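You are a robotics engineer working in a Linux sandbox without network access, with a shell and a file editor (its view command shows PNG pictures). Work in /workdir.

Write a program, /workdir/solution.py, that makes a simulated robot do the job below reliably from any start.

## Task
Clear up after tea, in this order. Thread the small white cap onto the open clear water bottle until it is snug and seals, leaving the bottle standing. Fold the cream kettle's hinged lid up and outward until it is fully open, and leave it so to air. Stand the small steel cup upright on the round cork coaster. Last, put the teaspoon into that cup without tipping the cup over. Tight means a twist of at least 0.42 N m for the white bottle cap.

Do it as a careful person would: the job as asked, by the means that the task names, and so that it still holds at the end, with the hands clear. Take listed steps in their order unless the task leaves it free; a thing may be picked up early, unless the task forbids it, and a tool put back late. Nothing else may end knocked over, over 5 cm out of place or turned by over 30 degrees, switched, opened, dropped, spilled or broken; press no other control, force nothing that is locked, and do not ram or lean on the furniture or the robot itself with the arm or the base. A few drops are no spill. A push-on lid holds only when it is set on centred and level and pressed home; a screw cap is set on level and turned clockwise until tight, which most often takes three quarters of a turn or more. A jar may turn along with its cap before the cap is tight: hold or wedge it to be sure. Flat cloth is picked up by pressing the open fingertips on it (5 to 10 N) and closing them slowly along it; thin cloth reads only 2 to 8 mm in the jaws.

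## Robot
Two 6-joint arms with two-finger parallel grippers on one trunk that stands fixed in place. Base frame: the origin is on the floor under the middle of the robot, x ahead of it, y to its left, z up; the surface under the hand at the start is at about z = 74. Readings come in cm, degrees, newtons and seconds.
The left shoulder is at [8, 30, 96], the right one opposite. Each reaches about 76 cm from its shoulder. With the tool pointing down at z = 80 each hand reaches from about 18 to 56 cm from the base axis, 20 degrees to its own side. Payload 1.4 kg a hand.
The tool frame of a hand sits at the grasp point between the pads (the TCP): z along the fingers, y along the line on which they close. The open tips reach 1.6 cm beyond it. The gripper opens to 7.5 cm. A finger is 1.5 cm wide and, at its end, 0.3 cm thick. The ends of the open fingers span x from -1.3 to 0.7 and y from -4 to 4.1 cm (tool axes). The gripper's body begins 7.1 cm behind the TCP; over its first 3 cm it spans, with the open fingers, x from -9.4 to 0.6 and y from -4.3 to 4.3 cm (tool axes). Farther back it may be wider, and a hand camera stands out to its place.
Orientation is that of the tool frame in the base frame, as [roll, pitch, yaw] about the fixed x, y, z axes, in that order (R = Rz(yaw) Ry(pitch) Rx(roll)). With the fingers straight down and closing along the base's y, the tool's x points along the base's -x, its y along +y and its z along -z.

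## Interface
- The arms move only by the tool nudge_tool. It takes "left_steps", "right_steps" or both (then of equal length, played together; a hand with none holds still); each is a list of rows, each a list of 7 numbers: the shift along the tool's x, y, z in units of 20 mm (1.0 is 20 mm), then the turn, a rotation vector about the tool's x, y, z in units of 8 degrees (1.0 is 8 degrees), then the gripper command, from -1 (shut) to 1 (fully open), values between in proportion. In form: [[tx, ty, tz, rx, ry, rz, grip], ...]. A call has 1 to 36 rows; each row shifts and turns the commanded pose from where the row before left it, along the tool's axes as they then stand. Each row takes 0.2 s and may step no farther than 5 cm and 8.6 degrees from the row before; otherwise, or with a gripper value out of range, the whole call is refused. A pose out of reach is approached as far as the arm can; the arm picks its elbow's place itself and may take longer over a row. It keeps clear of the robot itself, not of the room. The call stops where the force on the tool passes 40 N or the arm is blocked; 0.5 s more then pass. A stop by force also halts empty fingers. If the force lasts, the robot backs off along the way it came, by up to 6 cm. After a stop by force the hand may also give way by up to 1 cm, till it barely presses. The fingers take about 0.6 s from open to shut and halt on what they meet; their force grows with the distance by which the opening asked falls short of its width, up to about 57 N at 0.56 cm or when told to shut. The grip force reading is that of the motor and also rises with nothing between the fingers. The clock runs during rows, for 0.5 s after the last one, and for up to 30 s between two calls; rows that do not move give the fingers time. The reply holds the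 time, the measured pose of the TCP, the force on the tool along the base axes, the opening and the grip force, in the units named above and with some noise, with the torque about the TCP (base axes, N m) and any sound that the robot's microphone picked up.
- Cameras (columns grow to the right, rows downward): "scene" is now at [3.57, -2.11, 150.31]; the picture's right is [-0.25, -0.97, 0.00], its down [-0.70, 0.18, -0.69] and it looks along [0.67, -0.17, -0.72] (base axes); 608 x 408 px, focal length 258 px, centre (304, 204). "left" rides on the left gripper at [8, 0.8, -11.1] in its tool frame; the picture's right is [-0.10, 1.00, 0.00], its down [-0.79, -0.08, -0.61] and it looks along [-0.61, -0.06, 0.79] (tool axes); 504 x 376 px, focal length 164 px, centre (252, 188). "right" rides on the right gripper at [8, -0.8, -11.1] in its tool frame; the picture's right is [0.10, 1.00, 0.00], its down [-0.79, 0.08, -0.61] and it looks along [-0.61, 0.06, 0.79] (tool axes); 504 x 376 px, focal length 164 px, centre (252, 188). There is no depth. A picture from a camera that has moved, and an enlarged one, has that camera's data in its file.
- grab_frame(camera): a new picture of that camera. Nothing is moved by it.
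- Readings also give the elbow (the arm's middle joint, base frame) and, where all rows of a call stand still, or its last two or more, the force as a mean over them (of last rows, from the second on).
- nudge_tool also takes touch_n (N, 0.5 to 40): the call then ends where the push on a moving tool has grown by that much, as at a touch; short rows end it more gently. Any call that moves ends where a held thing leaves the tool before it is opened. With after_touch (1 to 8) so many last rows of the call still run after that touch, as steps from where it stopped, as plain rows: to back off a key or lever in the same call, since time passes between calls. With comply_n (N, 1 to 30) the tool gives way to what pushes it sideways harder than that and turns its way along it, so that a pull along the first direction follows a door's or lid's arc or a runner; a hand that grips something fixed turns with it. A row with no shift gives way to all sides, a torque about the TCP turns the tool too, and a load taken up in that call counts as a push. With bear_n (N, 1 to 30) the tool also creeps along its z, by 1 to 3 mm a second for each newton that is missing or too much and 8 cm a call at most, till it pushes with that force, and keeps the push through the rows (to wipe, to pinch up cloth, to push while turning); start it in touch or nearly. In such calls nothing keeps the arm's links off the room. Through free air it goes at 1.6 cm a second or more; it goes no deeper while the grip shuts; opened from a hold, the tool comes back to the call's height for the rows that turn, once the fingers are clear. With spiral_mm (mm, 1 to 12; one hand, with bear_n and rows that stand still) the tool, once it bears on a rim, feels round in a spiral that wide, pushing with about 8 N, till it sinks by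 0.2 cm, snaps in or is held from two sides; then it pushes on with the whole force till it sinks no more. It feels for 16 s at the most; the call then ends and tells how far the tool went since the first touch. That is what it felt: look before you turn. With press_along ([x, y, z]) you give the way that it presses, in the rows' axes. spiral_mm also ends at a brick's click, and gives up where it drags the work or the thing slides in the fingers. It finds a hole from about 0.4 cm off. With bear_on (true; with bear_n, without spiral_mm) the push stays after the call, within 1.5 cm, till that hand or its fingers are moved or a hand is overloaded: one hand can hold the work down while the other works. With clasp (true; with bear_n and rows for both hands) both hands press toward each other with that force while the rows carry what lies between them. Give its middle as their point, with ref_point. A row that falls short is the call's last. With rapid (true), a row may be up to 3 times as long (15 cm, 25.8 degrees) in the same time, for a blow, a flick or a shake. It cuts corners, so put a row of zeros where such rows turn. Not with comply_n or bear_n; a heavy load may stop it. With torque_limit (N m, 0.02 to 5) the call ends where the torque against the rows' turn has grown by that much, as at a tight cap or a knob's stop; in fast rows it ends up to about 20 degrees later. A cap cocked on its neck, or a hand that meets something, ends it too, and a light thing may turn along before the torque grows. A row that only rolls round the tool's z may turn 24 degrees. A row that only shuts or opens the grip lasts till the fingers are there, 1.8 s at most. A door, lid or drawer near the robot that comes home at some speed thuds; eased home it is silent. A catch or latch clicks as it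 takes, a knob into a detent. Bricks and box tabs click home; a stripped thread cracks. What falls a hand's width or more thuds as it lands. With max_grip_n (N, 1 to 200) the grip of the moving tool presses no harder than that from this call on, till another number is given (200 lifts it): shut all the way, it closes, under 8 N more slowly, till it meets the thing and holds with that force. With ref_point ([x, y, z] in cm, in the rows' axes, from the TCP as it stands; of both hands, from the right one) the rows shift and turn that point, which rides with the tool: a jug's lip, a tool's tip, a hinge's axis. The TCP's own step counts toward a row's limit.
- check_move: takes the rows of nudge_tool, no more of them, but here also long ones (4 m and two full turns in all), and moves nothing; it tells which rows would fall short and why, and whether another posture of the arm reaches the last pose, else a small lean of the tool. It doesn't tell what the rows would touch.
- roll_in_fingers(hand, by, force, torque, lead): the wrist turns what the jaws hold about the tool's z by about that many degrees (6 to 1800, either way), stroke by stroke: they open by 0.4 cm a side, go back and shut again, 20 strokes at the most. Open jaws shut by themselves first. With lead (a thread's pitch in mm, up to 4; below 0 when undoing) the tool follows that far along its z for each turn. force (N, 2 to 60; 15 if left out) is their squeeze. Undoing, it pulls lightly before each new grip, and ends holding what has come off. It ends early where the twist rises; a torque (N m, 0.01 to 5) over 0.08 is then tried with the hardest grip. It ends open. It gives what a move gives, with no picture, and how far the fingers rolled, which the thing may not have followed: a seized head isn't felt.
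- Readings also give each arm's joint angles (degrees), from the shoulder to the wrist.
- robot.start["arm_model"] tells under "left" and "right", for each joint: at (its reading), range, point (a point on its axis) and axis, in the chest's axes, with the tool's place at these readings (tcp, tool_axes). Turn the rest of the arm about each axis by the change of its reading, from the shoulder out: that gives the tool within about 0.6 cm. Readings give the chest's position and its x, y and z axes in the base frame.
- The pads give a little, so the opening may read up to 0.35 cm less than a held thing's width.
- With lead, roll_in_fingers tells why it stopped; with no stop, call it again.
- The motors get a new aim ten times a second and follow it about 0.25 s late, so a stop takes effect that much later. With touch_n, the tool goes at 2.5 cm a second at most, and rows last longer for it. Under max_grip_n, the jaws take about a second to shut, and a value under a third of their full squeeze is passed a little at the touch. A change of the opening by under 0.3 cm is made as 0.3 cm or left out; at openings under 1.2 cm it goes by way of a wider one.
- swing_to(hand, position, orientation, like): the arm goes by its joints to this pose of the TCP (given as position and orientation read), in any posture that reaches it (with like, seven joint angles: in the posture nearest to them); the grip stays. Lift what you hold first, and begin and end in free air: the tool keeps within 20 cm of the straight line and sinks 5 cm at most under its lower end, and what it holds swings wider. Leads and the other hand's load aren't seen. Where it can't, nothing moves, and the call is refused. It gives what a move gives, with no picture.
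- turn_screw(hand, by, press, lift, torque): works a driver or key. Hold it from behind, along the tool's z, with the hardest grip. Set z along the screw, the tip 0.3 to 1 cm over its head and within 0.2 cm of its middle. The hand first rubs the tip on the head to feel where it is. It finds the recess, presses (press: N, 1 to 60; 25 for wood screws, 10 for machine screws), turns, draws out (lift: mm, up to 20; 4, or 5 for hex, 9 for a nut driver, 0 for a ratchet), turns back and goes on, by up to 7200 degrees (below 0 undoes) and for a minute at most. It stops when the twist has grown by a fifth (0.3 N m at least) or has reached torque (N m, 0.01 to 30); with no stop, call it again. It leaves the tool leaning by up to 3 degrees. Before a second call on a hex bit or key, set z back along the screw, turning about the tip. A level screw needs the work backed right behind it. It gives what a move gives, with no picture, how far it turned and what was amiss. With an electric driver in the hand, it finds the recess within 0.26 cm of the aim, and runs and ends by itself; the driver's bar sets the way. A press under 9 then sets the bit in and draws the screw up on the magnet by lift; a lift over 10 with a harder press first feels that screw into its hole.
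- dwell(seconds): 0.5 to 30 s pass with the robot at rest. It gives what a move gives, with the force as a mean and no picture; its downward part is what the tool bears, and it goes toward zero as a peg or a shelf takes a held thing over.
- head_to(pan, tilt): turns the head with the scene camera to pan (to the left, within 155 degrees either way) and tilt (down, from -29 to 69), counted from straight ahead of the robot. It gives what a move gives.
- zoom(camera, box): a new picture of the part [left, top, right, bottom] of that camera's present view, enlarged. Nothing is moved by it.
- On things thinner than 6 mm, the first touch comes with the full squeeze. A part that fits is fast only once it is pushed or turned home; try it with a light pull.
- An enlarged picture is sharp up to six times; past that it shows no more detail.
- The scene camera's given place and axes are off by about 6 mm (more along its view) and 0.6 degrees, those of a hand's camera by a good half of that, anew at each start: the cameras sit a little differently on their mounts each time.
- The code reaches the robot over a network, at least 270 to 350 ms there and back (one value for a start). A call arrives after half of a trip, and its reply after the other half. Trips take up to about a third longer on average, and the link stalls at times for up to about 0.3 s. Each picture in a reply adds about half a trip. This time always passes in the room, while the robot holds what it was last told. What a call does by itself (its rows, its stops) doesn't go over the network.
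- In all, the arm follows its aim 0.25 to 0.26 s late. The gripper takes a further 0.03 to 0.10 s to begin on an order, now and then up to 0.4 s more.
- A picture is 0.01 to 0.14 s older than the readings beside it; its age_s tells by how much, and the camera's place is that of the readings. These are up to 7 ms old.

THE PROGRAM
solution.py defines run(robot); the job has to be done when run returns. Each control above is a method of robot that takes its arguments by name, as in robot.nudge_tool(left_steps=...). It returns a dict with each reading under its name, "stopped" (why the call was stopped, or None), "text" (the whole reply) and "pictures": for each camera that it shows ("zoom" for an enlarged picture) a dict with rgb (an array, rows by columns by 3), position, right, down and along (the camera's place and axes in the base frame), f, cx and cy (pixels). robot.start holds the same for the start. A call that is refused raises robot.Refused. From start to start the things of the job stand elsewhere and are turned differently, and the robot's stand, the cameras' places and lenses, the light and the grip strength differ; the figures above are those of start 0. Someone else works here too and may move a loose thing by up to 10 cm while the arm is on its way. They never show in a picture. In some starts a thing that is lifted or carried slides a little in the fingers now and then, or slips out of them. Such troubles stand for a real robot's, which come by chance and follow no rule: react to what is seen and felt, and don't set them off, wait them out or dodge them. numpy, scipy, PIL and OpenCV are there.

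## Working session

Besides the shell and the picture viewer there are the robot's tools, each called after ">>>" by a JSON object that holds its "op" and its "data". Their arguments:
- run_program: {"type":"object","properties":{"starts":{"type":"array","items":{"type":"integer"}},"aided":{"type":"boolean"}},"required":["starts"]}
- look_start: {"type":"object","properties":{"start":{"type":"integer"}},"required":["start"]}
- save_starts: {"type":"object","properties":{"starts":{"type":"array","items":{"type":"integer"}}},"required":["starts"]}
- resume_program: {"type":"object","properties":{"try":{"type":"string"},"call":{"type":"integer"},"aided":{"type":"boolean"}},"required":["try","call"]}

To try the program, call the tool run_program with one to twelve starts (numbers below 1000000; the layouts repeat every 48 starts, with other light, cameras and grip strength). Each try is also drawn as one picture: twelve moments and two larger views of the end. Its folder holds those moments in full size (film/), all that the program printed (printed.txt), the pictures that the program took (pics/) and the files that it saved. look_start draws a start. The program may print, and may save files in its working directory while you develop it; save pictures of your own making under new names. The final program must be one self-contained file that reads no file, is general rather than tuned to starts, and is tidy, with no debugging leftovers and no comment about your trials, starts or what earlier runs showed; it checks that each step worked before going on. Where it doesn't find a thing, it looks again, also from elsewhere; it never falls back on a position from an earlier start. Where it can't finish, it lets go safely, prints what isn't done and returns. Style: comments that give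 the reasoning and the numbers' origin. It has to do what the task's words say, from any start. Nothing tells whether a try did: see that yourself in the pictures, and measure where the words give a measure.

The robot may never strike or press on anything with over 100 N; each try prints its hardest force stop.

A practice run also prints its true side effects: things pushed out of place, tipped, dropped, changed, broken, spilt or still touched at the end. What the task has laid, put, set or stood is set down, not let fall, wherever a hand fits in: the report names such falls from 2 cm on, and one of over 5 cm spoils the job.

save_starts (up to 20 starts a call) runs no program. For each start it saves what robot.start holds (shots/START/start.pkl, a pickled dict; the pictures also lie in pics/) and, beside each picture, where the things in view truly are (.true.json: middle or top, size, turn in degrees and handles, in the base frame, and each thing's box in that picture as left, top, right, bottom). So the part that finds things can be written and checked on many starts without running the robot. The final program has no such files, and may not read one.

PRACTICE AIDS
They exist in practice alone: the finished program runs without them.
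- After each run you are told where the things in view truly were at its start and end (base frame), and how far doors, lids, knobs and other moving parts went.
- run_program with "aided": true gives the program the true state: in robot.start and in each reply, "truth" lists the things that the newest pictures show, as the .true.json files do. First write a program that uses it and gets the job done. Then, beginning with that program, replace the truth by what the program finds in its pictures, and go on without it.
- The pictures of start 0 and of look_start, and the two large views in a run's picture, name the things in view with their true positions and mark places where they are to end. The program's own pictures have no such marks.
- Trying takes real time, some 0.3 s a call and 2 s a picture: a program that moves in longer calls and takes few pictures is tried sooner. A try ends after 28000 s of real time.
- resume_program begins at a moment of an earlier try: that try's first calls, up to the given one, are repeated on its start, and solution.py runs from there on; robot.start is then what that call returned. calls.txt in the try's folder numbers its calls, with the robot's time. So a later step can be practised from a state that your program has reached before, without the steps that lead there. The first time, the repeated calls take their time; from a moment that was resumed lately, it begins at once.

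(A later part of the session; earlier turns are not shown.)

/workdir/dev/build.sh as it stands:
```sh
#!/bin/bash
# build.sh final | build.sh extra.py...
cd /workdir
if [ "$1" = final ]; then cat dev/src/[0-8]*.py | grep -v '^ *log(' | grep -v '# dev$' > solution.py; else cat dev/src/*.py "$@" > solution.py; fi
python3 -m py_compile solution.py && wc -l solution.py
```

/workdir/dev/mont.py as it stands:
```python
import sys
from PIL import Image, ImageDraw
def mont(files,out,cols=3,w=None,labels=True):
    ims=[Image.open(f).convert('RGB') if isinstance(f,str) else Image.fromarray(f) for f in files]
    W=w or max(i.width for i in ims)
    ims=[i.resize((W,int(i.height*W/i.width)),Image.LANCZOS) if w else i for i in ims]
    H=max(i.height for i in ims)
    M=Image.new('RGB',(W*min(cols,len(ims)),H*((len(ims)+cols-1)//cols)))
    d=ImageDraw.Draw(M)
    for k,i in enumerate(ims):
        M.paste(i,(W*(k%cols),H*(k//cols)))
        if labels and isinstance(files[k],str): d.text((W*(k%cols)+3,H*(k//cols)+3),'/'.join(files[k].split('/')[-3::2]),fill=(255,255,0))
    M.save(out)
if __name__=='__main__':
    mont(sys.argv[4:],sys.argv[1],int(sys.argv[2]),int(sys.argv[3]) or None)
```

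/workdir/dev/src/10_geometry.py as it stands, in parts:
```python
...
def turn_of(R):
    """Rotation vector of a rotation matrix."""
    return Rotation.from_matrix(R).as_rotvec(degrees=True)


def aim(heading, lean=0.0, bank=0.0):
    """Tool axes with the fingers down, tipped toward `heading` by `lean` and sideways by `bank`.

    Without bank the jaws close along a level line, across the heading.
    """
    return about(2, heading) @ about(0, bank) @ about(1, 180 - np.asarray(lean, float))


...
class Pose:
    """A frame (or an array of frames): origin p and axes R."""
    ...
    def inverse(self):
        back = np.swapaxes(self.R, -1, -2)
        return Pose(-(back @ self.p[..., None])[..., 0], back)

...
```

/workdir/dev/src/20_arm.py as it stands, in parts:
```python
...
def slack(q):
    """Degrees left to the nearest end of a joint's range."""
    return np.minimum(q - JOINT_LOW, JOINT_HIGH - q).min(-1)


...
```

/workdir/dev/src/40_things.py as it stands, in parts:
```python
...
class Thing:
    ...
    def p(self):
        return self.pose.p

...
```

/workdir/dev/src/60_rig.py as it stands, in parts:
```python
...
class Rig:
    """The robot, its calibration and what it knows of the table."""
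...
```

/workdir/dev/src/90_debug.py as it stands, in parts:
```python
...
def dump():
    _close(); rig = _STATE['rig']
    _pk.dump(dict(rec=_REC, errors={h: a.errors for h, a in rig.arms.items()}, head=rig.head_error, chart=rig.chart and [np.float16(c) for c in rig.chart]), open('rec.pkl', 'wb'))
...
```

```bash
cd /workdir && cat dev/lib.py dev/fake.py dev/t18.py dev/pick.py; ls runs | tail -20
```

```text
"""loads the source parts into one namespace for offline tests"""
import glob,pickle,sys,time,json
import numpy as np
np.set_printoptions(suppress=True,linewidth=170,precision=2)
exec(compile(''.join(open(_f).read() for _f in sorted(glob.glob('/workdir/dev/src/[0-8]*.py'))),'src','exec'))
def log(*a): pass
def tr(*a): return ""
sys.path.insert(0,'/workdir/dev')
from mont import mont
def readpose(r,h): return Pose(r[h+'_position'],Rotation.from_euler('xyz',r[h+'_orientation'],degrees=True).as_matrix())
from PIL import Image
def load(run):
    d=glob.glob(f'/workdir/runs/{run}*')[0] if not run.startswith('/') else run
    A=pickle.load(open(d+'/rec.pkl','rb')); A['dir']=d
    fs=sorted((f for f in glob.glob(d+'/pics/*.png') if int(f.split('/')[-1].split('_')[0])>0),key=lambda f:int(f.split('/')[-1].split('_')[0]))[-len(A['rec']):]
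    for r,f in zip(A['rec'],fs): r['dir']=d; r['file']=f
    return A
def viewof(r):
    f=r['file']; R=r['given'][1]
    v=View(dict(rgb=np.array(Image.open(f).convert('RGB')),f=r['f'],cx=r['centre'][0],cy=r['centre'][1],position=r['given'][0],right=R[:,0],down=R[:,1],along=R[:,2]))
    v.pose=Pose(*r['pose']); v.wood_tint=r['wood']; v.seen=cv2.imdecode(r['seen'],0).astype(np.float32); return v
def draw(view,things,scale=1,reach=0.25,any_edge=True):
    im=cv2.resize(view.rgb,None,fx=scale,fy=scale,interpolation=cv2.INTER_CUBIC).copy()
    for t in things:
        p,n,o,_=t.edges(view,reach,any_edge)
        for a in view.project(p): cv2.circle(im,tuple(int(v) for v in a*scale),1,(0,255,0),-1)
        for a in view.project((p+n*o[:,None])[o<9]): cv2.circle(im,tuple(int(v) for v in a*scale),1,(0,120,255),-1)
    return im
NAMES={'kettle':'kettle','bottle':'water bottle','coaster':'coaster','cup':'steel cup','spoon':'teaspoon','cap':'white bottle cap'}
def truthxy(T,n):
    t=T[NAMES[n]]; c=np.array(t['centre'][:2])
    if n=='kettle': c=c-3.15*level(t['yaw'])[:2]
    return c,t['yaw']
RUNS=['009_start3']+[f'010_start{k}' for k in (49,55,58,60,63,69,76,83)]
"""a rig without a robot, with the things where they truly are"""
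exec(open('/workdir/dev/lib.py').read())
def truth_of(s):
    T={}
    for f in glob.glob(f'/workdir/shots/{s}/pics/*.true.json'):
        J=json.load(open(f)); T.update({t['name']:t for t in (J if isinstance(J,list) else J['things'])})
    return T
def put(rig,hand,pose,gap=7.5):
    rig.readings[hand+'_position']=pose.p; rig.readings[hand+'_orientation']=Rotation.from_matrix(pose.R).as_euler('xyz',degrees=True); rig.readings[hand+'_finger_gap']=gap
def fake(s):
    class R: start=pickle.load(open(f'/workdir/shots/{s}/start.pkl','rb'))
    rig=Rig(R); T=truth_of(s)
    for n in SHAPES:
        if NAMES[n] in T:
            c,y=truthxy(T,n); rig.things[n]=Thing(SHAPES[n],Pose([*c,TABLE],about(2,y)),1,1)
    for h in SIDE: put(rig,h,Pose([27,38*SIDE[h],97],aim(15*SIDE[h])))
    return rig
"""all plans offline; argv[1] = number of random moves (0: layouts as they are)"""
exec(open('/workdir/dev/fake.py').read())
OUT=[]
def log(*a): OUT.append(' '.join(str(round(float(x),1)) if isinstance(x,(float,np.floating)) else str(x) for x in a))
def plans(rig):
    grip,ahead=plan_hold(rig); R=rig.arms['right']
    m,c,w=plan_cap(rig,R.balls(R.joints(grip),gap=6.7)); k=best_of(m,c,'cap'); log('cap',w[k],m[k])
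    rig.things.pop('cap'); plan_lid(rig); rig.things['kettle'].shape=OPEN_KETTLE
    plan_cup(rig); rig.things['cup']=Thing(CUP,Pose(rig.things['coaster'].p+0.6*UP,np.eye(3))); plan_spoon(rig)
if __name__=='__main__':
  for s in range(36):
    rig=fake(s); OUT.clear(); t=time.time()
    try: plans(rig); print(s,OUT[0],OUT[1],'| lid',[o.split()[-1] for o in OUT[2:6]],'|',OUT[6][9:],'|',OUT[7][11:],round(time.time()-t,1))
    except Setback as e: print(s,e,OUT)
"""pick.py 'run:expr' ... : montage of pictures for which expr (on r, by, cam, n) holds"""
exec(open('/workdir/dev/lib.py').read())
ims=[]
for arg in sys.argv[1:]:
    run,expr=arg.split(':',1); A=load(run)
    for r in A['rec']:
        if eval(expr,dict(r=r,by=r['by'],cam=r['cam'],n=r['n'],zoom=r['zoom'])):
            im=np.array(Image.open(r['file']).convert('RGB'))
            im=(im*(0.6+0.4*cv2.imdecode(r['seen'],0))[...,None]).astype(np.uint8)
            if 'draw' in r:
                for x in r['draw'][0]: cv2.circle(im,(int(x[0]),int(x[1])),1,(0,255,0),-1)
                for x in r['draw'][1]: cv2.circle(im,(int(x[0]),int(x[1])),1,(0,120,255),-1)
            im=cv2.resize(im,(456,320),interpolation=cv2.INTER_AREA)
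            cv2.putText(im,f"{run[-7:]} {r['n']} {r['cam']} {r.get('note','')}",(3,14),0,0.45,(255,255,0),1); ims.append(im)
mont(ims[:16],'/workdir/dev/v.png',4,456); print(len(ims))
023_start3
024_start10
024_start11
024_start12
024_start13
024_start2
024_start3
024_start4
024_start5
024_start6
024_start7
024_start8
024_start9
025_start35
026_start11
026_start12
026_start2
026_start3
026_start4
026_start5
```

```bash
cd /workdir && dev/build.sh && grep -n "would meet" -r runs/*/log.txt | cut -c1-600 | head
```

```text
1711 solution.py
runs/024_start11/log.txt:94:  #132 311.2 r n=36 [31.78 15.96 83.72] F [0.3, 8.7, -4.0] T [0.02, -0.03, -0.07] g 7.49 0.1  right hand out of reach, approached as far as the arm can: row 3 (row 3: the arm would meet the robot's body; short by 0.3 cm and 1.0 degrees)
runs/024_start11/log.txt:95:  #133 312.3 r n=7 [31.74 15.96 83.69] F [2.6, 4.6, -1.9] T [0.07, 0.02, -0.02] g 7.49 0.1  right hand out of reach, approached as far as the arm can: row 1 (row 1: the arm would meet the robot's body; short by 2.1 cm and 3.0 degrees)
runs/024_start11/log.txt:96:  #134 313.6 r n=36 [31.74 15.96 83.69] F [0.4, 3.8, -2.4] T [0.03, -0.02, -0.08] g 7.49 0.1  right hand out of reach, approached as far as the arm can: row 1 (row 1: the arm would meet the robot's body; short by 1.3 cm and 2.0 degrees)
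runs/024_start11/log.txt:97:  #135 314.7 r n=2 [31.74 15.96 83.7 ] F [1.3, 3.9, -2.1] T [0.02, -0.04, 0.0] g 7.49 0.0  right hand out of reach, approached as far as the arm can: row 1 (row 1: the arm would meet the robot's body; short by 1.6 cm and 2.0 degrees)
runs/024_start11/log.txt:98:  #136 316.0 r n=36 [31.73 15.96 83.7 ] F [0.5, 4.1, -2.9] T [-0.01, -0.04, -0.04] g 7.49 0.0  right hand out of reach, approached as far as the arm can: row 1 (row 1: the arm would meet the robot's body; short by 1.2 cm and 2.0 degrees)
runs/024_start11/log.txt:99:  #137 317.2 r n=2 [31.73 15.96 83.7 ] F [0.9, 3.1, -2.2] T [0.03, -0.04, -0.05] g 7.49 0.0  right hand out of reach, approached as far as the arm can: row 1 (row 1: the arm would meet the robot's body; short by 1.6 cm and 2.0 degrees)
runs/024_start11/log.txt:100:  #138 318.5 r n=36 [31.73 15.96 83.71] F [1.2, 3.9, -2.3] T [0.07, -0.01, -0.02] g 7.49 0.1  right hand out of reach, approached as far as the arm can: row 1 (row 1: the arm would meet the robot's body; short by 1.4 cm and 2.0 degrees)
runs/024_start11/log.txt:101:  #139 319.8 r n=2 [31.73 15.95 83.72] F [0.4, 3.3, -2.2] T [0.08, -0.01, -0.03] g 7.49 0.0  right hand out of reach, approached as far as the arm can: row 1 (row 1: the arm would meet the robot's body; short by 1.8 cm and 2.0 degrees)
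runs/024_start11/log.txt:102:  #140 320.9 r n=36 [31.73 15.95 83.72] F [-0.5, 4.3, -2.4] T [0.01, -0.03, 0.0] g 7.49 0.0  right hand out of reach, approached as far as the arm can: row 1 (row 1: the arm would meet the robot's body; short by 1.2 cm and 2.0 degrees)
runs/024_start11/log.txt:103:  #141 322.3 r n=2 [31.69 14.57 84.52] F [0.5, 5.1, -2.3] T [-0.01, -0.05, 0.01] g 7.49 0.1  right hand out of reach, approached as far as the arm can: row 2 (row 2: the arm would meet the robot's body; short by 1.3 cm and 2.0 degrees)
```

>>> {"op": "run_program", "data": {"starts": [3], "aided": true}}

```text
start 3: the program ran to its end; ended at 1566 s after 863 calls; force stops 0; side effects: none; picture: runs/027_start3/film.png
truly, at the start (base frame, cm): water bottle middle [41.3, 8.6, 82.9], turned 54.0 degrees; kettle lid middle [64.5, 8.1, 93.9], turned to -0.0 degrees (shut 0.0, open 82.0); steel cup middle [55.5, -23.4, 76.6], turned 111.0 degrees; coaster middle [51.3, -4.7, 74.3], turned 46.0 degrees; teaspoon middle [42.8, -16.1, 74.7], turned 101.0 degrees; white bottle cap middle [38.8, 19.2, 74.8], turned -135.0 degrees; wipe pack lid middle [37.5, 53.8, 79.0], turned to -0.0 degrees (shut 0.0, open 150.0); wet wipe pack middle [37.4, 53.7, 76.6], turned 157.0 degrees; steel flask middle [63.0, 52.9, 84.6], turned 105.0 degrees; kettle middle [66.5, 10.1, 83.8], turned 45.0 degrees; blue bottle cap middle [76.1, 32.2, 89.8], turned -135.0 degrees; frosted bottle middle [76.1, 32.2, 82.1], turned -135.0 degrees; white strainer collar middle [55.5, 64.5, 75.8], turned -135.0 degrees; crumpled wipe middle [48.7, 71.2, 74.8], its own corners [[51.7, 77.5, 74.5], [43.8, 73.5, 75.0], [44.7, 64.2, 74.9], [55.6, 76.0, 74.3]], 51% lying open
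truly, at the end (base frame, cm): water bottle middle [51.9, 2.9, 82.9], turned 36.0 degrees; kettle lid middle [64.5, 8.8, 93.9], turned to -0.0 degrees (shut 0.0, open 82.0); steel cup middle [60.6, -16.1, 76.6], turned 111.0 degrees; coaster middle [51.6, -6.3, 74.3], turned 41.0 degrees; teaspoon middle [42.8, -16.1, 74.7], turned 101.0 degrees; wipe pack lid middle [37.5, 53.8, 79.0], turned to -0.0 degrees (shut 0.0, open 150.0); wet wipe pack middle [37.4, 53.7, 76.6], turned 157.0 degrees; steel flask middle [63.0, 52.9, 84.6], turned 105.0 degrees; white bottle cap middle [51.9, 2.9, 91.3], turned 28.0 degrees
truly, parts that move: kettle lid turns from 0 (shut) to 82 (open) degrees: -0 at the start, -0 to -0 on the way, -0 at the end; wipe pack lid turns from 0 (shut) to 150 (open) degrees: -0 at the start, -0 to -0 on the way, -0 at the end; kettle switch turns from 0 (shut) to 14 (open) degrees: -0 at the start, -0 to -0 on the way, 0 at the end
Setback: the left hand met something.
Setback: the left hand met something.
Setback: the left hand met something.
Setback: the left hand met something.
Setback: the left hand met something.
Setback: the left hand met something.
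Setback: the left hand met something.
Setback: the left hand met something.
Setback: the left hand met something.
Setback: the left hand met something.
Setback: the left hand met something.
Setback: the left hand met something.
Setback: the cap isn't on the neck.
Setback: the cap isn't to be seen.
Setback: the left hand met something.
Not done: screw the cap onto the bottle; open the kettle's lid; stand the cup on the coaster; put the spoon into the cup.
```

```bash
cd /workdir && grep -n "STEP\|SETBACK\|^hold\|^cap \|^seat\|^stroke\|again\|held bottle\|hand sees\|in hand" runs/027_start3/log.txt | cut -c1-260 | head -70
```

```text
32:STEP screw the cap onto the bottle
33:hold 78.0 85.0 11.4 1.25 -0.85
36:again bottle scene [40.81  8.89 74.  ] [40.81  8.88 74.  ] 1.0 1.0 water bottle:[41.3, 8.6, 82.9] y54.0 t0
38:hand sees bottle (array([ 0.03,  0.16, -0.41]), np.float64(0.6515151515151515), np.float64(0.7586206896551724)) water bottle:[41.3, 8.6, 82.9] y54.0 t0
41:held bottle [40.81  8.88 74.  ] [40.82  8.9  91.9 ] 0.91 0.71 water bottle:[41.3, 8.6, 83.0] y53.0 t0
42:cap 50.0 5.0 -40.0 -145.0
45:again cap left [38.24 19.52 74.  ] [38.23 19.49 74.  ] 1.0 1.0 white bottle cap:[38.8, 19.2, 74.8] y-135.0 t0
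47:again cap left [38.23 19.49 74.  ] [38.22 19.49 74.  ] 1.0 1.0 white bottle cap:[38.8, 19.2, 74.8] y-135.0 t0
52:in hand cap 4.19 [np.float64(1.0), np.float64(1.0)] 0.63 [-0.12 -0.13 -0.07  0.    0.41  0.  ] [38.37 19.58 77.09] white bottle cap:[38.9, 19.0, 77.8] y-136.0 t0
54:in hand cap 4.19 [np.float64(1.0), np.float64(1.0)] 0.47 [ 0.01 -0.01 -0.   -0.    0.29 -0.  ] [40.89  8.9  93.96] white bottle cap:[41.5, 8.7, 94.8] y135.0 t0
57:seat 0.2 [-0.03 -0.02 -0.83]
65:stroke 104.38 None [-0.02  0.27 -0.29] 4.19
73:stroke 208.65 None [ 0.11  0.06 -0.19] 4.19
81:stroke 312.89 None [ 0.1   0.03 -0.05] 4.19
91:stroke 417.1 None [-0.21  0.37  0.08] 4.22
101:stroke 515.75 None [0.7  0.03 0.01] 4.16
109:stroke 589.7 stopped in row 28 (left hand): the held thing left the tool; the commanded pose is now the measured one [1.57 2.51 0.75] 0.03
112:SETBACK the left hand met something
132:STEP screw the cap onto the bottle
133:hold -2.0 85.0 11.4 1.55 -1.12
136:again bottle scene [41.96  9.75 74.  ] [41.96  9.75 74.  ] 0.76 0.92 water bottle:[42.4, 9.5, 82.9] y22.0 t0
142:hand sees bottle (array([-0.  , -0.34, -0.03]), np.float64(0.3161290322580645), np.float64(0.9011627906976745)) water bottle:[42.4, 9.5, 82.9] y22.0 t0
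145:held bottle [41.96  9.75 74.  ] [42.49 10.25 91.9 ] 0.62 0.39 water bottle:[42.5, 9.6, 83.0] y22.0 t1
146:cap 0.0 5.0 35.0 -90.0
156:stroke 67.05 stopped in row 25 (left hand): the held thing left the tool; the commanded pose is now the measured one [ 1.93 -2.03  0.34] 0.0
159:SETBACK the left hand met something
180:STEP screw the cap onto the bottle
181:hold -2.0 85.0 11.4 1.55 -1.12
184:again bottle scene [42.09  9.26 74.  ] [42.09  9.26 74.  ] 0.77 0.92 water bottle:[42.6, 9.0, 82.9] y21.0 t0
186:hand sees bottle (array([ 0.  , -0.38, -0.02]), np.float64(0.3057324840764331), np.float64(0.9022988505747126)) water bottle:[42.6, 9.0, 82.9] y21.0 t0
189:held bottle [42.09  9.26 74.  ] [42.65  9.68 91.9 ] 0.56 0.38 water bottle:[42.6, 9.1, 83.0] y21.0 t1
190:cap 0.0 5.0 60.0 -60.0
197:stroke 102.11 stopped in row 36 (left hand): the held thing left the tool; the commanded pose is now the measured one [ 1.97 -1.99  0.14] 0.0
200:SETBACK the left hand met something
221:STEP screw the cap onto the bottle
222:hold -2.0 85.0 11.4 1.55 -1.12
226:again bottle scene [42.41  8.83 74.  ] [42.41  8.83 74.  ] 0.78 0.93 water bottle:[42.9, 8.6, 82.9] y17.0 t0
229:hand sees bottle (array([-0.01, -0.34,  0.16]), np.float64(0.26285714285714284), np.float64(1.0)) water bottle:[42.9, 8.6, 82.9] y17.0 t0
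233:held bottle [42.41  8.83 74.  ] [43.87  9.58 91.89] 0.5 0.4 water bottle:[43.7, 8.8, 83.1] y32.0 t3
234:cap 0.0 5.0 55.0 -65.0
242:stroke 52.64 stopped in row 20 (right hand): the held thing left the tool; the commanded pose is now the measured one [ 1.96  0.42 -0.35] 4.12
245:SETBACK the left hand met something
267:STEP screw the cap onto the bottle
268:hold -10.0 85.0 11.4 1.55 -1.05
271:again bottle scene [46.43  9.23 74.  ] [46.43  9.23 74.  ] 0.71 0.86 water bottle:[46.9, 8.9, 82.9] y-20.0 t0
273:hand sees bottle (array([ 0.  , -0.33, -0.04]), np.float64(0.36942675159235666), np.float64(0.8971428571428571)) water bottle:[46.9, 8.9, 82.9] y-20.0 t0
276:held bottle [46.43  9.23 74.  ] [47.06  9.33 91.9 ] 0.35 0.38 water bottle:[47.0, 9.0, 83.0] y-19.0 t1
277:cap 0.0 10.0 35.0 -90.0
287:stroke 116.74 None [-0.14 -0.73 -0.06] 4.19
300:stroke 242.59 None [-0.11 -2.25 -0.13] 2.74
312:stroke 317.34 stopped in row 27 (right hand): the held thing left the tool; the commanded pose is now the measured one [ 2.39  0.16 -0.18] 4.19
315:SETBACK the left hand met something
335:STEP screw the cap onto the bottle
336:hold 14.0 91.0 12.7 1.49 -0.38
339:again bottle scene [50.87  8.73 74.  ] [51.41  8.8  74.  ] 0.72 0.72 water bottle:[51.3, 8.4, 82.9] y-110.0 t0
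341:hand sees bottle (array([-0.02, -0.21, -0.96]), np.float64(0.5367647058823529), np.float64(0.7953216374269005)) water bottle:[51.3, 8.4, 82.9] y-110.0 t0
344:held bottle [51.41  8.8  74.  ] [51.56  9.   91.9 ] 0.43 0.29 water bottle:[51.4, 8.5, 83.0] y-107.0 t1
345:cap 0.0 25.0 -10.0 -85.0
353:stroke 74.55 None [-0.15 -1.47 -0.14] 3.43
362:stroke 145.65 None [-1.58 -0.88 -0.22] 4.19
370:stroke 190.05 stopped in row 17 (left hand): the held thing left the tool; the commanded pose is now the measured one [-0.14 -2.19  0.33] 0.0
373:SETBACK the left hand met something
393:STEP screw the cap onto the bottle
394:hold 94.0 91.0 12.7 0.89 -0.98
397:again bottle scene [47.36  7.97 74.  ] [46.88  7.87 74.  ] 0.79 1.0 water bottle:[47.3, 7.6, 82.9] y165.0 t0
401:hand sees bottle (array([-0.  ,  0.25, -0.29]), np.float64(0.6481481481481481), np.float64(0.6352941176470588)) water bottle:[47.3, 7.6, 82.9] y165.0 t0
404:held bottle [46.88  7.87 74.  ] [47.47  8.01 91.89] 0.89 0.75 water bottle:[47.3, 7.6, 83.0] y165.0 t0
405:cap 0.0 15.0 35.0 -90.0
416:stroke 99.84 stopped in row 35 (left hand): the held thing left the tool; the commanded pose is now the measured one [ 0.68 -2.64  0.06] 0.0
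419:SETBACK the left hand met something
```

View /workdir/runs/027_start3/film.png

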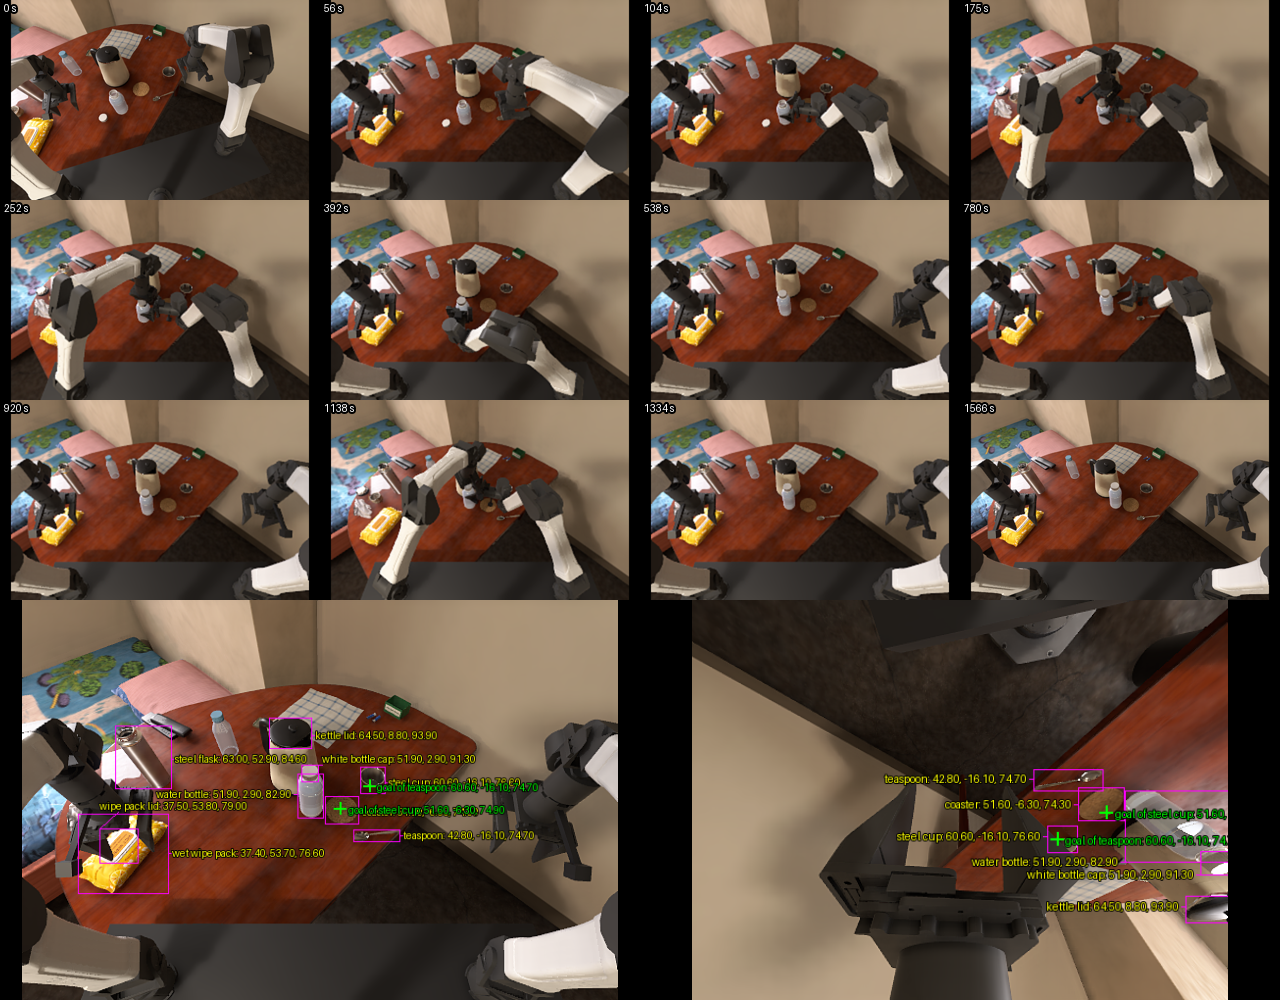

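```bash
cd /workdir && sed -n 33,135p runs/027_start3/log.txt | cut -c1-330
```

```text
hold 78.0 85.0 11.4 1.25 -0.85
  #56 92.2 r n=1 [ 26.69 -37.41  96.78] F [-1.6, -0.2, -0.9] T [0.05, -0.01, 0.02] g 7.49 0.0  
  #57 98.9 r n=29 [39.26  1.28 85.26] F [2.3, 0.7, 2.0] T [-0.05, 0.14, -0.01] g 7.49 0.0  
again bottle scene [40.81  8.89 74.  ] [40.81  8.88 74.  ] 1.0 1.0 water bottle:[41.3, 8.6, 82.9] y54.0 t0
  #59 100.8 r n=3 [39.9   4.22 85.26] F [-2.5, -2.4, 2.7] T [0.01, -0.08, 0.07] g 7.49 0.1  
hand sees bottle (array([ 0.03,  0.16, -0.41]), np.float64(0.6515151515151515), np.float64(0.7586206896551724)) water bottle:[41.3, 8.6, 82.9] y54.0 t0
  #62 104.2 r n=7 [40.68  8.17 85.11] F [-3.1, -2.3, 2.3] T [0.03, -0.09, 0.06] g 7.49 0.0  
  #63 105.6 r n=1 [40.59  8.27 85.05] F [-1.6, -2.3, 4.3] T [-0.18, 0.01, 0.09] g 6.4 34.1 {'max_grip_n': 40} 
held bottle [40.81  8.88 74.  ] [40.82  8.9  91.9 ] 0.91 0.71 water bottle:[41.3, 8.6, 83.0] y53.0 t0
cap 50.0 5.0 -40.0 -145.0
  #65 107.5 l n=1 [26.66 38.65 96.93] F [0.2, -0.6, 0.1] T [-0.03, 0.04, -0.04] g 6.5 0.1  
  #66 110.8 l n=12 [37.95 19.34 81.96] F [-0.7, 0.0, 1.7] T [-0.03, 0.07, -0.05] g 6.5 0.1  
again cap left [38.24 19.52 74.  ] [38.23 19.49 74.  ] 1.0 1.0 white bottle cap:[38.8, 19.2, 74.8] y-135.0 t0
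  #69 113.4 l n=3 [37.93 19.09 78.38] F [0.6, 1.3, 3.1] T [0.06, 0.08, 0.02] g 6.5 0.1  
again cap left [38.23 19.49 74.  ] [38.22 19.49 74.  ] 1.0 1.0 white bottle cap:[38.8, 19.2, 74.8] y-135.0 t0
  #72 116.4 l n=5 [37.93 19.42 75.76] F [-0.3, -0.1, 1.6] T [-0.01, 0.08, 0.05] g 6.5 0.1  
  #73 117.5 l n=1 [37.99 19.19 75.87] F [1.8, -0.8, -2.0] T [-0.02, 0.0, -0.03] g 6.5 0.0  
  #74 119.3 l n=1 [38.09 19.2  75.93] F [0.4, -0.5, 0.4] T [0.0, 0.01, -0.02] g 4.19 42.1 {'max_grip_n': 45} 
  #75 121.0 l n=4 [38.08 19.29 78.93] F [0.0, 0.3, -2.2] T [0.01, -0.06, 0.01] g 4.19 40.9  
in hand cap 4.19 [np.float64(1.0), np.float64(1.0)] 0.63 [-0.12 -0.13 -0.07  0.    0.41  0.  ] [38.37 19.58 77.09] white bottle cap:[38.9, 19.0, 77.8] y-136.0 t0
  #77 126.4 l n=20 [40.6   9.21 95.8 ] F [-8.2, 5.9, -3.3] T [0.02, -0.11, 0.06] g 4.19 41.1  
in hand cap 4.19 [np.float64(1.0), np.float64(1.0)] 0.47 [ 0.01 -0.01 -0.   -0.    0.29 -0.  ] [40.89  8.9  93.96] white bottle cap:[41.5, 8.7, 94.8] y135.0 t0
  #79 128.2 l n=2 [40.56  9.28 94.21] F [5.0, -2.4, 1.1] T [0.03, 0.06, 0.06] g 4.19 41.8  
  #80 130.3 l n=6 [40.49  9.21 92.91] F [7.0, -3.0, 4.2] T [0.15, 0.31, 0.0] g 4.19 41.3  
seat 0.2 [-0.03 -0.02 -0.83]
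  #81 131.3 l n=1 [40.48  9.22 92.94] F [4.1, -1.4, -0.2] T [0.0, 0.21, 0.01] g 4.19 41.6  
  #82 132.6 l n=1 [40.44  9.24 92.92] F [-0.9, 0.6, -1.0] T [-0.04, -0.05, 0.01] g 5.58 0.0  
  #83 133.8 l n=2 [40.56  9.35 92.73] F [-4.5, 3.6, -1.3] T [0.02, -0.05, 0.02] g 5.58 0.1  
  #84 134.9 l n=1 [40.56  9.24 92.49] F [0.7, 0.2, 1.4] T [0.02, -0.01, -0.01] g 5.58 0.1  
  #85 136.3 l n=1 [40.48  9.29 92.42] F [-2.5, 2.1, -0.1] T [-0.07, 0.03, 0.04] g 4.19 40.5 {'max_grip_n': 45} 
  #86 144.4 l n=36 [41.09  9.36 92.31] F [4.4, -3.2, 2.1] T [-0.16, -0.03, 0.12] g 4.19 40.6 {'torque_limit': 0.62} 
  #87 145.7 l n=1 [41.12  9.41 92.32] F [3.8, -3.2, 1.4] T [-0.09, -0.18, 0.13] g 4.19 40.7 {'torque_limit': 0.62} 
stroke 104.38 None [-0.02  0.27 -0.29] 4.19
  #88 146.7 l n=1 [41.12  9.32 92.33] F [2.6, -2.7, 0.4] T [-0.04, -0.05, 0.02] g 4.19 40.2  
  #89 148.0 l n=1 [41.01  9.35 92.35] F [3.4, -2.3, 0.9] T [-0.01, -0.03, 0.02] g 5.58 0.0  
  #90 152.7 l n=19 [40.63  8.99 92.76] F [-7.9, 3.5, -1.8] T [-0.01, -0.04, -0.08] g 5.58 0.1  
  #91 153.9 l n=1 [40.53  9.12 92.59] F [7.6, -5.4, 1.6] T [0.06, 0.02, 0.09] g 5.58 0.1  
  #92 155.3 l n=1 [40.6   9.28 92.52] F [1.0, -1.0, -0.1] T [0.04, 0.0, 0.0] g 4.19 41.0 {'max_grip_n': 45} 
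  #93 166.2 l n=36 [41.27  9.21 92.42] F [5.4, -3.2, 2.5] T [-0.19, -0.01, 0.13] g 4.19 41.0 {'torque_limit': 0.62} 
  #94 167.3 l n=1 [41.26  9.19 92.41] F [4.6, -3.6, 2.4] T [-0.29, -0.23, 0.12] g 4.19 41.3 {'torque_limit': 0.62} 
stroke 208.65 None [ 0.11  0.06 -0.19] 4.19
  #95 168.3 l n=1 [41.23  9.17 92.43] F [-4.0, 2.3, -0.1] T [-0.3, -0.34, -0.02] g 4.19 40.9  
  #96 169.6 l n=1 [41.03  9.44 92.52] F [-2.5, 1.9, -1.8] T [-0.04, -0.05, 0.04] g 5.58 0.0  
  #97 174.3 l n=19 [40.65  8.98 92.83] F [-3.0, 1.3, -0.1] T [-0.04, 0.0, -0.09] g 5.58 0.0  
  #98 175.3 l n=1 [40.53  9.09 92.74] F [5.6, -3.2, 0.7] T [0.02, 0.01, 0.03] g 5.58 0.1  
  #99 176.8 l n=1 [40.58  9.31 92.7 ] F [2.3, -1.8, -0.6] T [-0.04, 0.05, 0.04] g 4.19 41.1 {'max_grip_n': 45} 
  #100 187.3 l n=36 [41.19  9.19 92.56] F [3.2, -2.9, 3.3] T [-0.33, -0.12, 0.08] g 4.19 41.0 {'torque_limit': 0.62} 
  #101 188.3 l n=1 [41.25  9.16 92.56] F [3.6, -2.0, 3.0] T [-0.32, -0.12, 0.11] g 4.19 41.2 {'torque_limit': 0.62} 
stroke 312.89 None [ 0.1   0.03 -0.05] 4.19
  #102 189.5 l n=1 [41.4   9.13 92.6 ] F [3.7, -2.7, 1.8] T [-0.21, -0.17, 0.03] g 4.19 41.7  
  #103 190.7 l n=1 [41.01  9.31 92.56] F [-3.6, 2.0, -0.6] T [-0.04, -0.01, -0.03] g 5.61 0.1  
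  #104 195.4 l n=19 [40.78  8.79 92.7 ] F [-0.1, -0.6, 1.4] T [-0.05, 0.07, -0.08] g 5.61 0.0  
  #105 196.4 l n=1 [40.66  8.84 92.71] F [7.7, -4.2, 0.9] T [0.02, 0.04, -0.06] g 5.61 0.1  
  #106 197.5 l n=1 [40.28  9.23 92.19] F [1.7, -1.5, -0.5] T [0.06, -0.03, 0.02] g 5.61 0.0  
  #107 198.6 l n=1 [40.54  9.18 92.61] F [8.7, -5.5, 1.0] T [0.02, 0.03, -0.04] g 5.61 0.0  
  #108 200.0 l n=1 [40.69  9.33 92.85] F [3.2, -2.5, 0.8] T [0.07, -0.05, 0.04] g 4.19 40.0 {'max_grip_n': 45} 
  #109 208.5 l n=36 [40.96  9.49 92.68] F [4.4, -2.7, 2.8] T [0.06, 0.19, 0.12] g 4.22 41.6 {'torque_limit': 0.62} 
  #110 209.5 l n=1 [40.94  9.51 92.69] F [4.3, -4.1, 4.9] T [0.15, 0.31, 0.06] g 4.22 40.7 {'torque_limit': 0.62} 
stroke 417.1 None [-0.21  0.37  0.08] 4.22
  #111 210.6 l n=1 [40.86  9.59 92.64] F [-2.5, 0.7, -0.6] T [0.13, 0.17, 0.04] g 4.22 41.0  
  #112 211.8 l n=1 [40.81  9.59 92.75] F [-0.6, 0.1, 0.8] T [-0.04, -0.06, 0.0] g 5.61 0.1  
  #113 216.6 l n=19 [40.7   9.02 92.86] F [2.9, -3.4, 2.3] T [0.03, 0.06, -0.06] g 5.61 0.3  
  #114 217.7 l n=1 [40.65  9.01 92.85] F [3.2, -3.7, 0.2] T [0.0, 0.02, -0.01] g 5.61 0.1  
  #115 218.8 l n=1 [40.34  9.2  92.26] F [-1.0, 0.6, -0.6] T [0.05, -0.04, 0.03] g 5.61 0.0  
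  #116 219.9 l n=1 [40.58  9.08 92.62] F [1.0, 0.0, -1.4] T [0.01, -0.02, 0.0] g 5.61 0.0  
  #117 221.5 l n=1 [40.7   9.25 92.59] F [0.3, -0.9, 0.4] T [0.09, 0.0, -0.02] g 4.19 41.3 {'max_grip_n': 45} 
  #118 230.1 l n=36 [41.76  9.15 92.59] F [5.5, -3.7, 3.2] T [-0.04, 0.16, 0.91] g 4.16 39.4 {'torque_limit': 0.62} 
  #119 231.3 l n=1 [41.81  9.19 92.61] F [8.0, -6.0, 1.5] T [-0.09, 0.22, 1.11] g 4.16 39.5 {'torque_limit': 0.62} 
stroke 515.75 None [0.7  0.03 0.01] 4.16
  #120 232.3 l n=1 [41.73  9.21 92.6 ] F [-5.0, 4.4, 0.3] T [-0.24, -0.1, 0.25] g 4.16 39.4  
  #121 233.6 l n=1 [41.48  9.28 92.7 ] F [-1.0, 1.0, -1.2] T [-0.07, 0.01, 0.07] g 5.58 0.0  
  #122 238.0 l n=18 [40.74  8.94 92.89] F [-1.2, 0.3, 0.3] T [-0.03, 0.04, -0.05] g 5.58 0.0  
  #123 239.1 l n=1 [40.59  8.97 92.97] F [6.6, -5.1, 2.6] T [0.03, 0.02, 0.0] g 5.58 0.2  
  #124 240.2 l n=1 [40.38  9.18 92.61] F [1.6, -2.2, 0.0] T [0.02, -0.03, -0.06] g 5.58 0.0  
  #125 241.6 l n=1 [40.58  9.48 92.64] F [4.2, -2.3, 1.2] T [0.09, -0.05, -0.01] g 4.19 40.8 {'max_grip_n': 45} 
  #126 252.3 l n=36 [42.55 11.77 93.35] F [0.4, 1.2, -0.5] T [0.05, -0.05, 0.01] g 0.03 0.0 {'torque_limit': 0.62} stopped in row 28 (left hand): the held thing left the tool; the commanded pose is now the measured one
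stroke 589.7 stopped in row 28 (left hand): the held thing left the tool; the commanded pose is now the measured one [1.57 2.51 0.75] 0.03
  #127 253.4 l n=1 [42.51 11.73 93.34] F [-0.6, 0.7, -0.2] T [0.03, -0.1, 0.02] g 0.03 0.0  
  #128 254.8 l n=1 [42.45 11.71 93.3 ] F [-2.6, 1.6, -0.9] T [0.01, -0.1, -0.03] g 5.58 0.0  
SETBACK the left hand met something
spot kettle scene [63.98  8.25 74.  ] 0.65 0.06 kettle:[66.5, 10.1, 83.8] y45.0 t0
spot bottle scene [42.12  9.7  74.  ] 0.62 0.43 water bottle:[42.1, 9.1, 83.1] y24.0 t4
spot coaster scene [50.98 -4.43 74.  ] 0.0 0.0 coaster:[51.3, -4.7, 74.3] y46.0 t0
spot cup scene [ 53.13 -24.63  74.  ] 0.22 0.83 steel cup:[60.6, -16.1, 76.6] y111.0 t0
found cup scene [ 60.49 -15.9   74.  ] 0.99 1.0 steel cup:[60.6, -16.1, 76.6] y111.0 t0
spot spoon scene [ 42.35 -15.97  74.  ] 0.0 0.01 teaspoon:[42.8, -16.1, 74.7] y101.0 t0
  #137 261.7 l n=1 [42.38 11.49 93.33] F [0.9, -0.4, 1.2] T [0.03, -0.03, -0.01] g 5.58 0.1  
  #138 262.9 l n=1 [42.29 11.52 93.34] F [-2.7, 1.8, 0.0] T [0.01, -0.05, -0.04] g 7.46 0.0  
  #139 265.2 l n=7 [ 42.59  10.83 100.22] F [-5.1, 3.3, -4.3] T [-0.08, -0.23, -0.02] g 7.46 0.0  
  #140 266.2 r n=1 [41.18  8.03 85.08] F [-0.3, -0.1, 0.4] T [-0.06, -0.02, 0.0] g 6.4 34.1  
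  #141 267.3 r n=1 [41.18  8.03 85.08] F [1.0, 0.9, -0.9] T [-0.02, 0.01, 0.04] g 7.49 0.1  
  #142 269.6 r n=7 [39.59  1.23 85.62] F [1.3, 1.4, -2.9] T [0.02, 0.0, -0.1] g 7.49 0.1  
  #143 276.4 l n=30 [27.03 37.8  96.69] F [2.8, 0.3, 2.2] T [-0.04, 0.07, -0.08] g 7.46 0.2  
  #144 283.3 r n=30 [ 26.94 -37.64  97.04] F [-1.4, 1.1, -2.2] T [-0.02, -0.08, -0.03] g 7.49 0.0  
spot kettle scene [63.97  8.25 74.  ] 0.98 1.0 kettle:[66.5, 10.1, 83.8] y45.0 t0
spot bottle scene [41.96  9.75 74.  ] 0.8 1.0 water bottle:[42.4, 9.5, 82.9] y22.0 t0
spot coaster scene [50.98 -4.43 74.  ] 0.99 1.0 coaster:[51.3, -4.7, 74.3] y46.0 t0
spot cup scene [ 60.49 -15.91  74.  ] 1.0 1.0 steel cup:[60.6, -16.1, 76.6] y111.0 t0
spot spoon scene [ 42.36 -15.97  74.  ] 0.94 1.0 teaspoon:[42.8, -16.1, 74.7] y101.0 t0
STEP screw the cap onto the bottle
hold -2.0 85.0 11.4 1.55 -1.12
  #150 288.8 r n=1 [ 26.97 -37.66  97.06] F [-0.2, -0.3, -0.8] T [-0.03, -0.02, -0.02] g 7.49 0.1  
  #151 296.8 r n=35 [34.14 10.03 85.09] F [-0.7, -2.6, 2.6] T [-0.01, 0.0, 0.02] g 7.49 0.2  
```

```bash
cd /workdir && cat dev/src_v5/70_bottle.py | sed -n 75,170p; for r in runs/023_start3 runs/024_start3 runs/024_start7 runs/024_start9; do echo $r; grep -n "torque_limit" $r/log.txt | cut -c1-260; done
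```

```text
    now = rig.look("bottle", ways=np.diag([0.5, 0.5, 0, 1.0, 1.0, 0]))
    log("held bottle", rig.things["bottle"].p, now.pose.at([0, 0, BOTTLE_HEIGHT]), now.fit, now.shown, tr("water bottle"))
    rig.things["bottle"] = Thing(BOTTLE, Pose(now.pose.at([0, 0, BOTTLE_HEIGHT]) * [1, 1, 0] + TABLE * UP, np.eye(3)))


def screw_on(rig, held, lean, first, last):
    """Turns the cap clockwise in strokes, with a light push, till it resists. Returns how far it went."""
    arm, middle = rig.arms["left"], rig.things["bottle"].p.copy()
    total = 0.0

    def sweep(start, end, step):
        return [placing(held.p, middle, aim(heading, lean))
                for heading in np.linspace(start, end, int(abs(end - start) / step) + 2)[1:]]

    while total < 900:
        middle[2] = arm.pose.at(held.p)[2] - 0.1
        stopped = arm.slide(*sweep(first, last, 3), turn=8, push=[0, 0, -3, 0, 0, 0], torque_limit=CAP_TWIST)
        reached = first - wrap(first - bearing(arm.pose.R[:, 1]) + 90)
        total += first - reached
        log("stroke", total, stopped, arm.pose.at(held.p) - rig.things["bottle"].p, arm.gap)
        if stopped:
            return total
        middle[2] = arm.pose.at(held.p)[2]
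        arm.slide(arm.pose)
        arm.jaws(CAP_GAP)
        back = sweep(reached, first, 6)
        arm.slide(*back, turn=8)
        arm.reach(back[-1])
        arm.jaws(0, squeeze=45)
    raise Setback("the cap turns without getting tight")


def cap_bottle(rig):
    arm = rig.arms["left"]
    for name in ("bottle", "cap"):
        rig.locate(name)
    hold_bottle(rig)
    rig.locate("cap")
    grips, margin, cost, sweeps = plan_cap_grips(rig)
    k = best_of(margin, cost, "take the cap")
    lean, first, last = sweeps[k]
    log("cap", sweeps[k], margin[k], cost[k])
    held = take(rig, arm, "cap", grips[k], gap=6.5, squeeze=45)
    mouth = rig.things["bottle"].p + BOTTLE_HEIGHT * UP
    arm.travel(placing(held.p, mouth + 3 * UP, aim(first, lean)))
    held = in_hand(rig, arm, "cap", held)
    rig.close_up("left", np.vstack([NECK + mouth - BOTTLE_HEIGHT * UP, (arm.pose @ held).at(CAP.pieces[0])]), 0.7)
    if arm.gap < 3:
        arm.load = None
        raise Setback("the cap has slipped out")
    arm.reach(placing(held.p, mouth + 0.5 * UP, aim(first, lean)), within=0.1)
    arm.slide(placing(held.p, mouth - 1.5 * UP, aim(first, lean)), step=0.3)
    arm.load = None
    in_hand(rig, arm, "cap", held)
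    turn = screw_on(rig, held, lean, first, last)
    in_hand(rig, arm, "cap", held)
    arm.withdraw(6.5)
    rig.arms["right"].withdraw(OPEN)
    rig.clear_hands()
    rig.close_up("scene", rig.things["bottle"].points(), 2)
runs/023_start3
54:  #112 205.0 l n=31 [40.66  9.05 92.85] F [-6.6, 3.4, -2.9] T [-0.17, -0.1, 0.12] g 4.19 40.6 {'torque_limit': 0.62} 
61:  #118 222.0 l n=31 [40.51  9.03 92.78] F [-6.7, 4.1, -0.8] T [-0.24, -0.07, 0.09] g 4.16 39.9 {'torque_limit': 0.62} 
68:  #124 238.1 l n=31 [40.39  9.03 92.5 ] F [-3.5, 2.9, 2.4] T [-0.16, -0.01, 0.12] g 4.22 40.0 {'torque_limit': 0.62} 
76:  #131 257.4 l n=31 [40.62  8.89 92.48] F [-0.5, 0.1, 1.8] T [-0.32, 0.01, 0.08] g 4.19 42.1 {'torque_limit': 0.62} 
85:  #139 275.2 l n=31 [40.39  9.05 92.18] F [-6.1, 4.0, 0.8] T [-0.18, -0.09, 0.15] g 4.22 40.4 {'torque_limit': 0.62} 
97:  #150 294.8 l n=31 [40.94  8.5  92.37] F [1.6, -1.2, -0.1] T [-0.01, 0.07, 0.0] g 4.19 40.6 {'torque_limit': 0.62} stopped in row 11 (left hand): the torque grew by the amount asked; the commanded pose is now the measured one
runs/024_start3
62:  #123 254.9 l n=31 [40.36  8.98 92.57] F [-6.2, 4.9, 0.6] T [-0.02, 0.0, 0.09] g 4.19 40.0 {'torque_limit': 0.62} 
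69:  #129 271.8 l n=31 [40.46  8.87 92.35] F [0.9, 1.5, 3.9] T [-0.27, -0.06, 0.08] g 4.19 40.8 {'torque_limit': 0.62} 
78:  #137 292.0 l n=31 [40.49  8.8  92.06] F [-4.6, 4.0, -0.4] T [-0.29, 0.02, 0.14] g 4.19 41.0 {'torque_limit': 0.62} 
86:  #144 310.2 l n=31 [40.34  8.9  91.78] F [-9.2, 7.0, 1.3] T [-0.05, -0.1, 0.06] g 4.16 39.5 {'torque_limit': 0.62} 
98:  #155 335.3 l n=31 [40.48  8.73 91.61] F [-4.6, 4.0, 1.7] T [-0.25, 0.13, 0.75] g 4.22 41.0 {'torque_limit': 0.62} 
109:  #165 353.9 l n=31 [41.18  8.48 91.68] F [4.6, -2.2, 0.6] T [0.02, -0.1, -0.02] g 4.12 41.3 {'torque_limit': 0.62} stopped in row 9 (left hand): the torque grew by the amount asked; the commanded pose is now the measured one
runs/024_start7
65:  #108 183.4 l n=36 [47.67 19.64 93.18] F [-6.4, 0.1, -2.0] T [0.07, -0.04, 0.05] g 4.18 40.2 {'torque_limit': 0.62} 
66:  #109 185.8 l n=6 [47.66 19.65 93.24] F [-7.2, 1.3, -3.4] T [0.01, -0.06, 0.05] g 4.18 40.6 {'torque_limit': 0.62} 
77:  #119 264.4 l n=36 [47.8  19.52 93.12] F [2.4, -1.5, 2.6] T [0.11, -0.29, 0.13] g 4.2 46.1 {'torque_limit': 0.62} 
78:  #120 266.6 l n=6 [47.83 19.51 93.09] F [-7.8, 0.6, -0.2] T [0.03, -0.36, 0.12] g 4.2 45.4 {'torque_limit': 0.62} 
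88:  #129 290.6 l n=36 [47.76 19.66 92.84] F [-6.9, 1.0, 0.9] T [0.03, -0.08, 0.1] g 4.2 43.9 {'torque_limit': 0.62} 
89:  #130 292.9 l n=6 [47.92 19.56 92.83] F [-6.5, 0.5, -0.4] T [-0.02, -0.32, 0.07] g 4.2 43.7 {'torque_limit': 0.62} 
101:  #141 321.2 l n=36 [47.88 19.65 92.35] F [-4.9, 1.7, 1.8] T [0.11, -0.43, 0.08] g 4.22 44.1 {'torque_limit': 0.62} 
102:  #142 323.6 l n=6 [47.96 19.69 92.34] F [-7.0, 1.4, -0.4] T [0.05, -0.36, 0.05] g 4.2 43.6 {'torque_limit': 0.62} 
111:  #150 344.9 l n=36 [47.59 19.38 92.19] F [-0.7, -0.2, -0.6] T [0.05, -0.13, -0.03] g 4.18 45.1 {'torque_limit': 0.62} stopped in row 24 (left hand): the torque grew by the amount asked; the commanded pose is now the measured one
runs/024_start9
50:  #95 181.9 l n=36 [42.42 16.77 92.45] F [3.5, -1.8, 4.3] T [0.05, 0.03, 0.1] g 4.18 42.4 {'torque_limit': 0.62} 
51:  #96 193.2 l n=6 [42.54 16.82 92.43] F [3.8, -1.7, 4.1] T [0.0, -0.07, 0.07] g 4.18 42.3 {'torque_limit': 0.62} 
61:  #105 255.2 l n=36 [42.47 16.85 92.24] F [6.3, -3.2, 3.9] T [0.26, -0.15, 0.12] g 4.18 45.0 {'torque_limit': 0.62} 
62:  #106 257.5 l n=6 [42.74 16.92 92.23] F [4.3, -2.6, 3.0] T [0.12, -0.14, 0.07] g 4.18 44.7 {'torque_limit': 0.62} 
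73:  #116 283.0 l n=36 [42.58 16.75 92.11] F [4.1, -2.2, 4.6] T [0.12, -0.07, 0.14] g 4.18 45.2 {'torque_limit': 0.62} 
74:  #117 285.2 l n=6 [42.66 16.88 92.08] F [-3.3, 1.2, 2.3] T [0.02, -0.13, 0.11] g 4.18 45.5 {'torque_limit': 0.62} 
86:  #128 312.2 l n=36 [42.4  16.54 92.03] F [0.3, 0.7, 0.2] T [0.03, 0.0, 0.0] g 4.18 43.0 {'torque_limit': 0.62} stopped in row 29 (left hand): the torque grew by the amount asked; the commanded pose is now the measured one
```

```bash
cd /workdir
cat > dev/e30.py <<'E'

def run(robot):
    rig = Rig(robot); arm = rig.arms['right']; out = []
    rng = np.random.default_rng(1)
    n = 0
    while n < 150:
        heading, lean = rng.uniform(-30, 100), rng.choice([rng.uniform(70, 95), rng.uniform(0, 70)])
        y, z = rng.uniform(-35, 25), rng.uniform(77, 100)
        R = aim(heading, lean)
        poses = [Pose([x, y, z], R) for x in np.arange(42, 8, -1.0)]
        q = inverse('right', Pose(np.array([p.p for p in poses]), np.array([p.R for p in poses])))
        ok = slack(q) > 2
        if not ok[:3].all(): continue
        last = len(ok) if ok.all() else int(np.argmin(ok))
        if last < 8: continue
        path = [arm.read] + poses[:last]
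        rows = [[*(a.R.T @ (b.p - a.p) / 2).tolist(), *(turn_of(a.R.T @ b.R) / 8).tolist(), 1.0] for a, b in zip(path, path[1:])]
        try: r = robot.check_move(right_steps=rows)['text']
        except robot.Refused as e: r = 'REF ' + str(e)
        out.append((heading, lean, y, z, last, r)); n += 1
    _pk.dump(out, open('probe.pkl', 'wb'))
E
dev/build.sh dev/e30.py
```

```text
1732 solution.py
```

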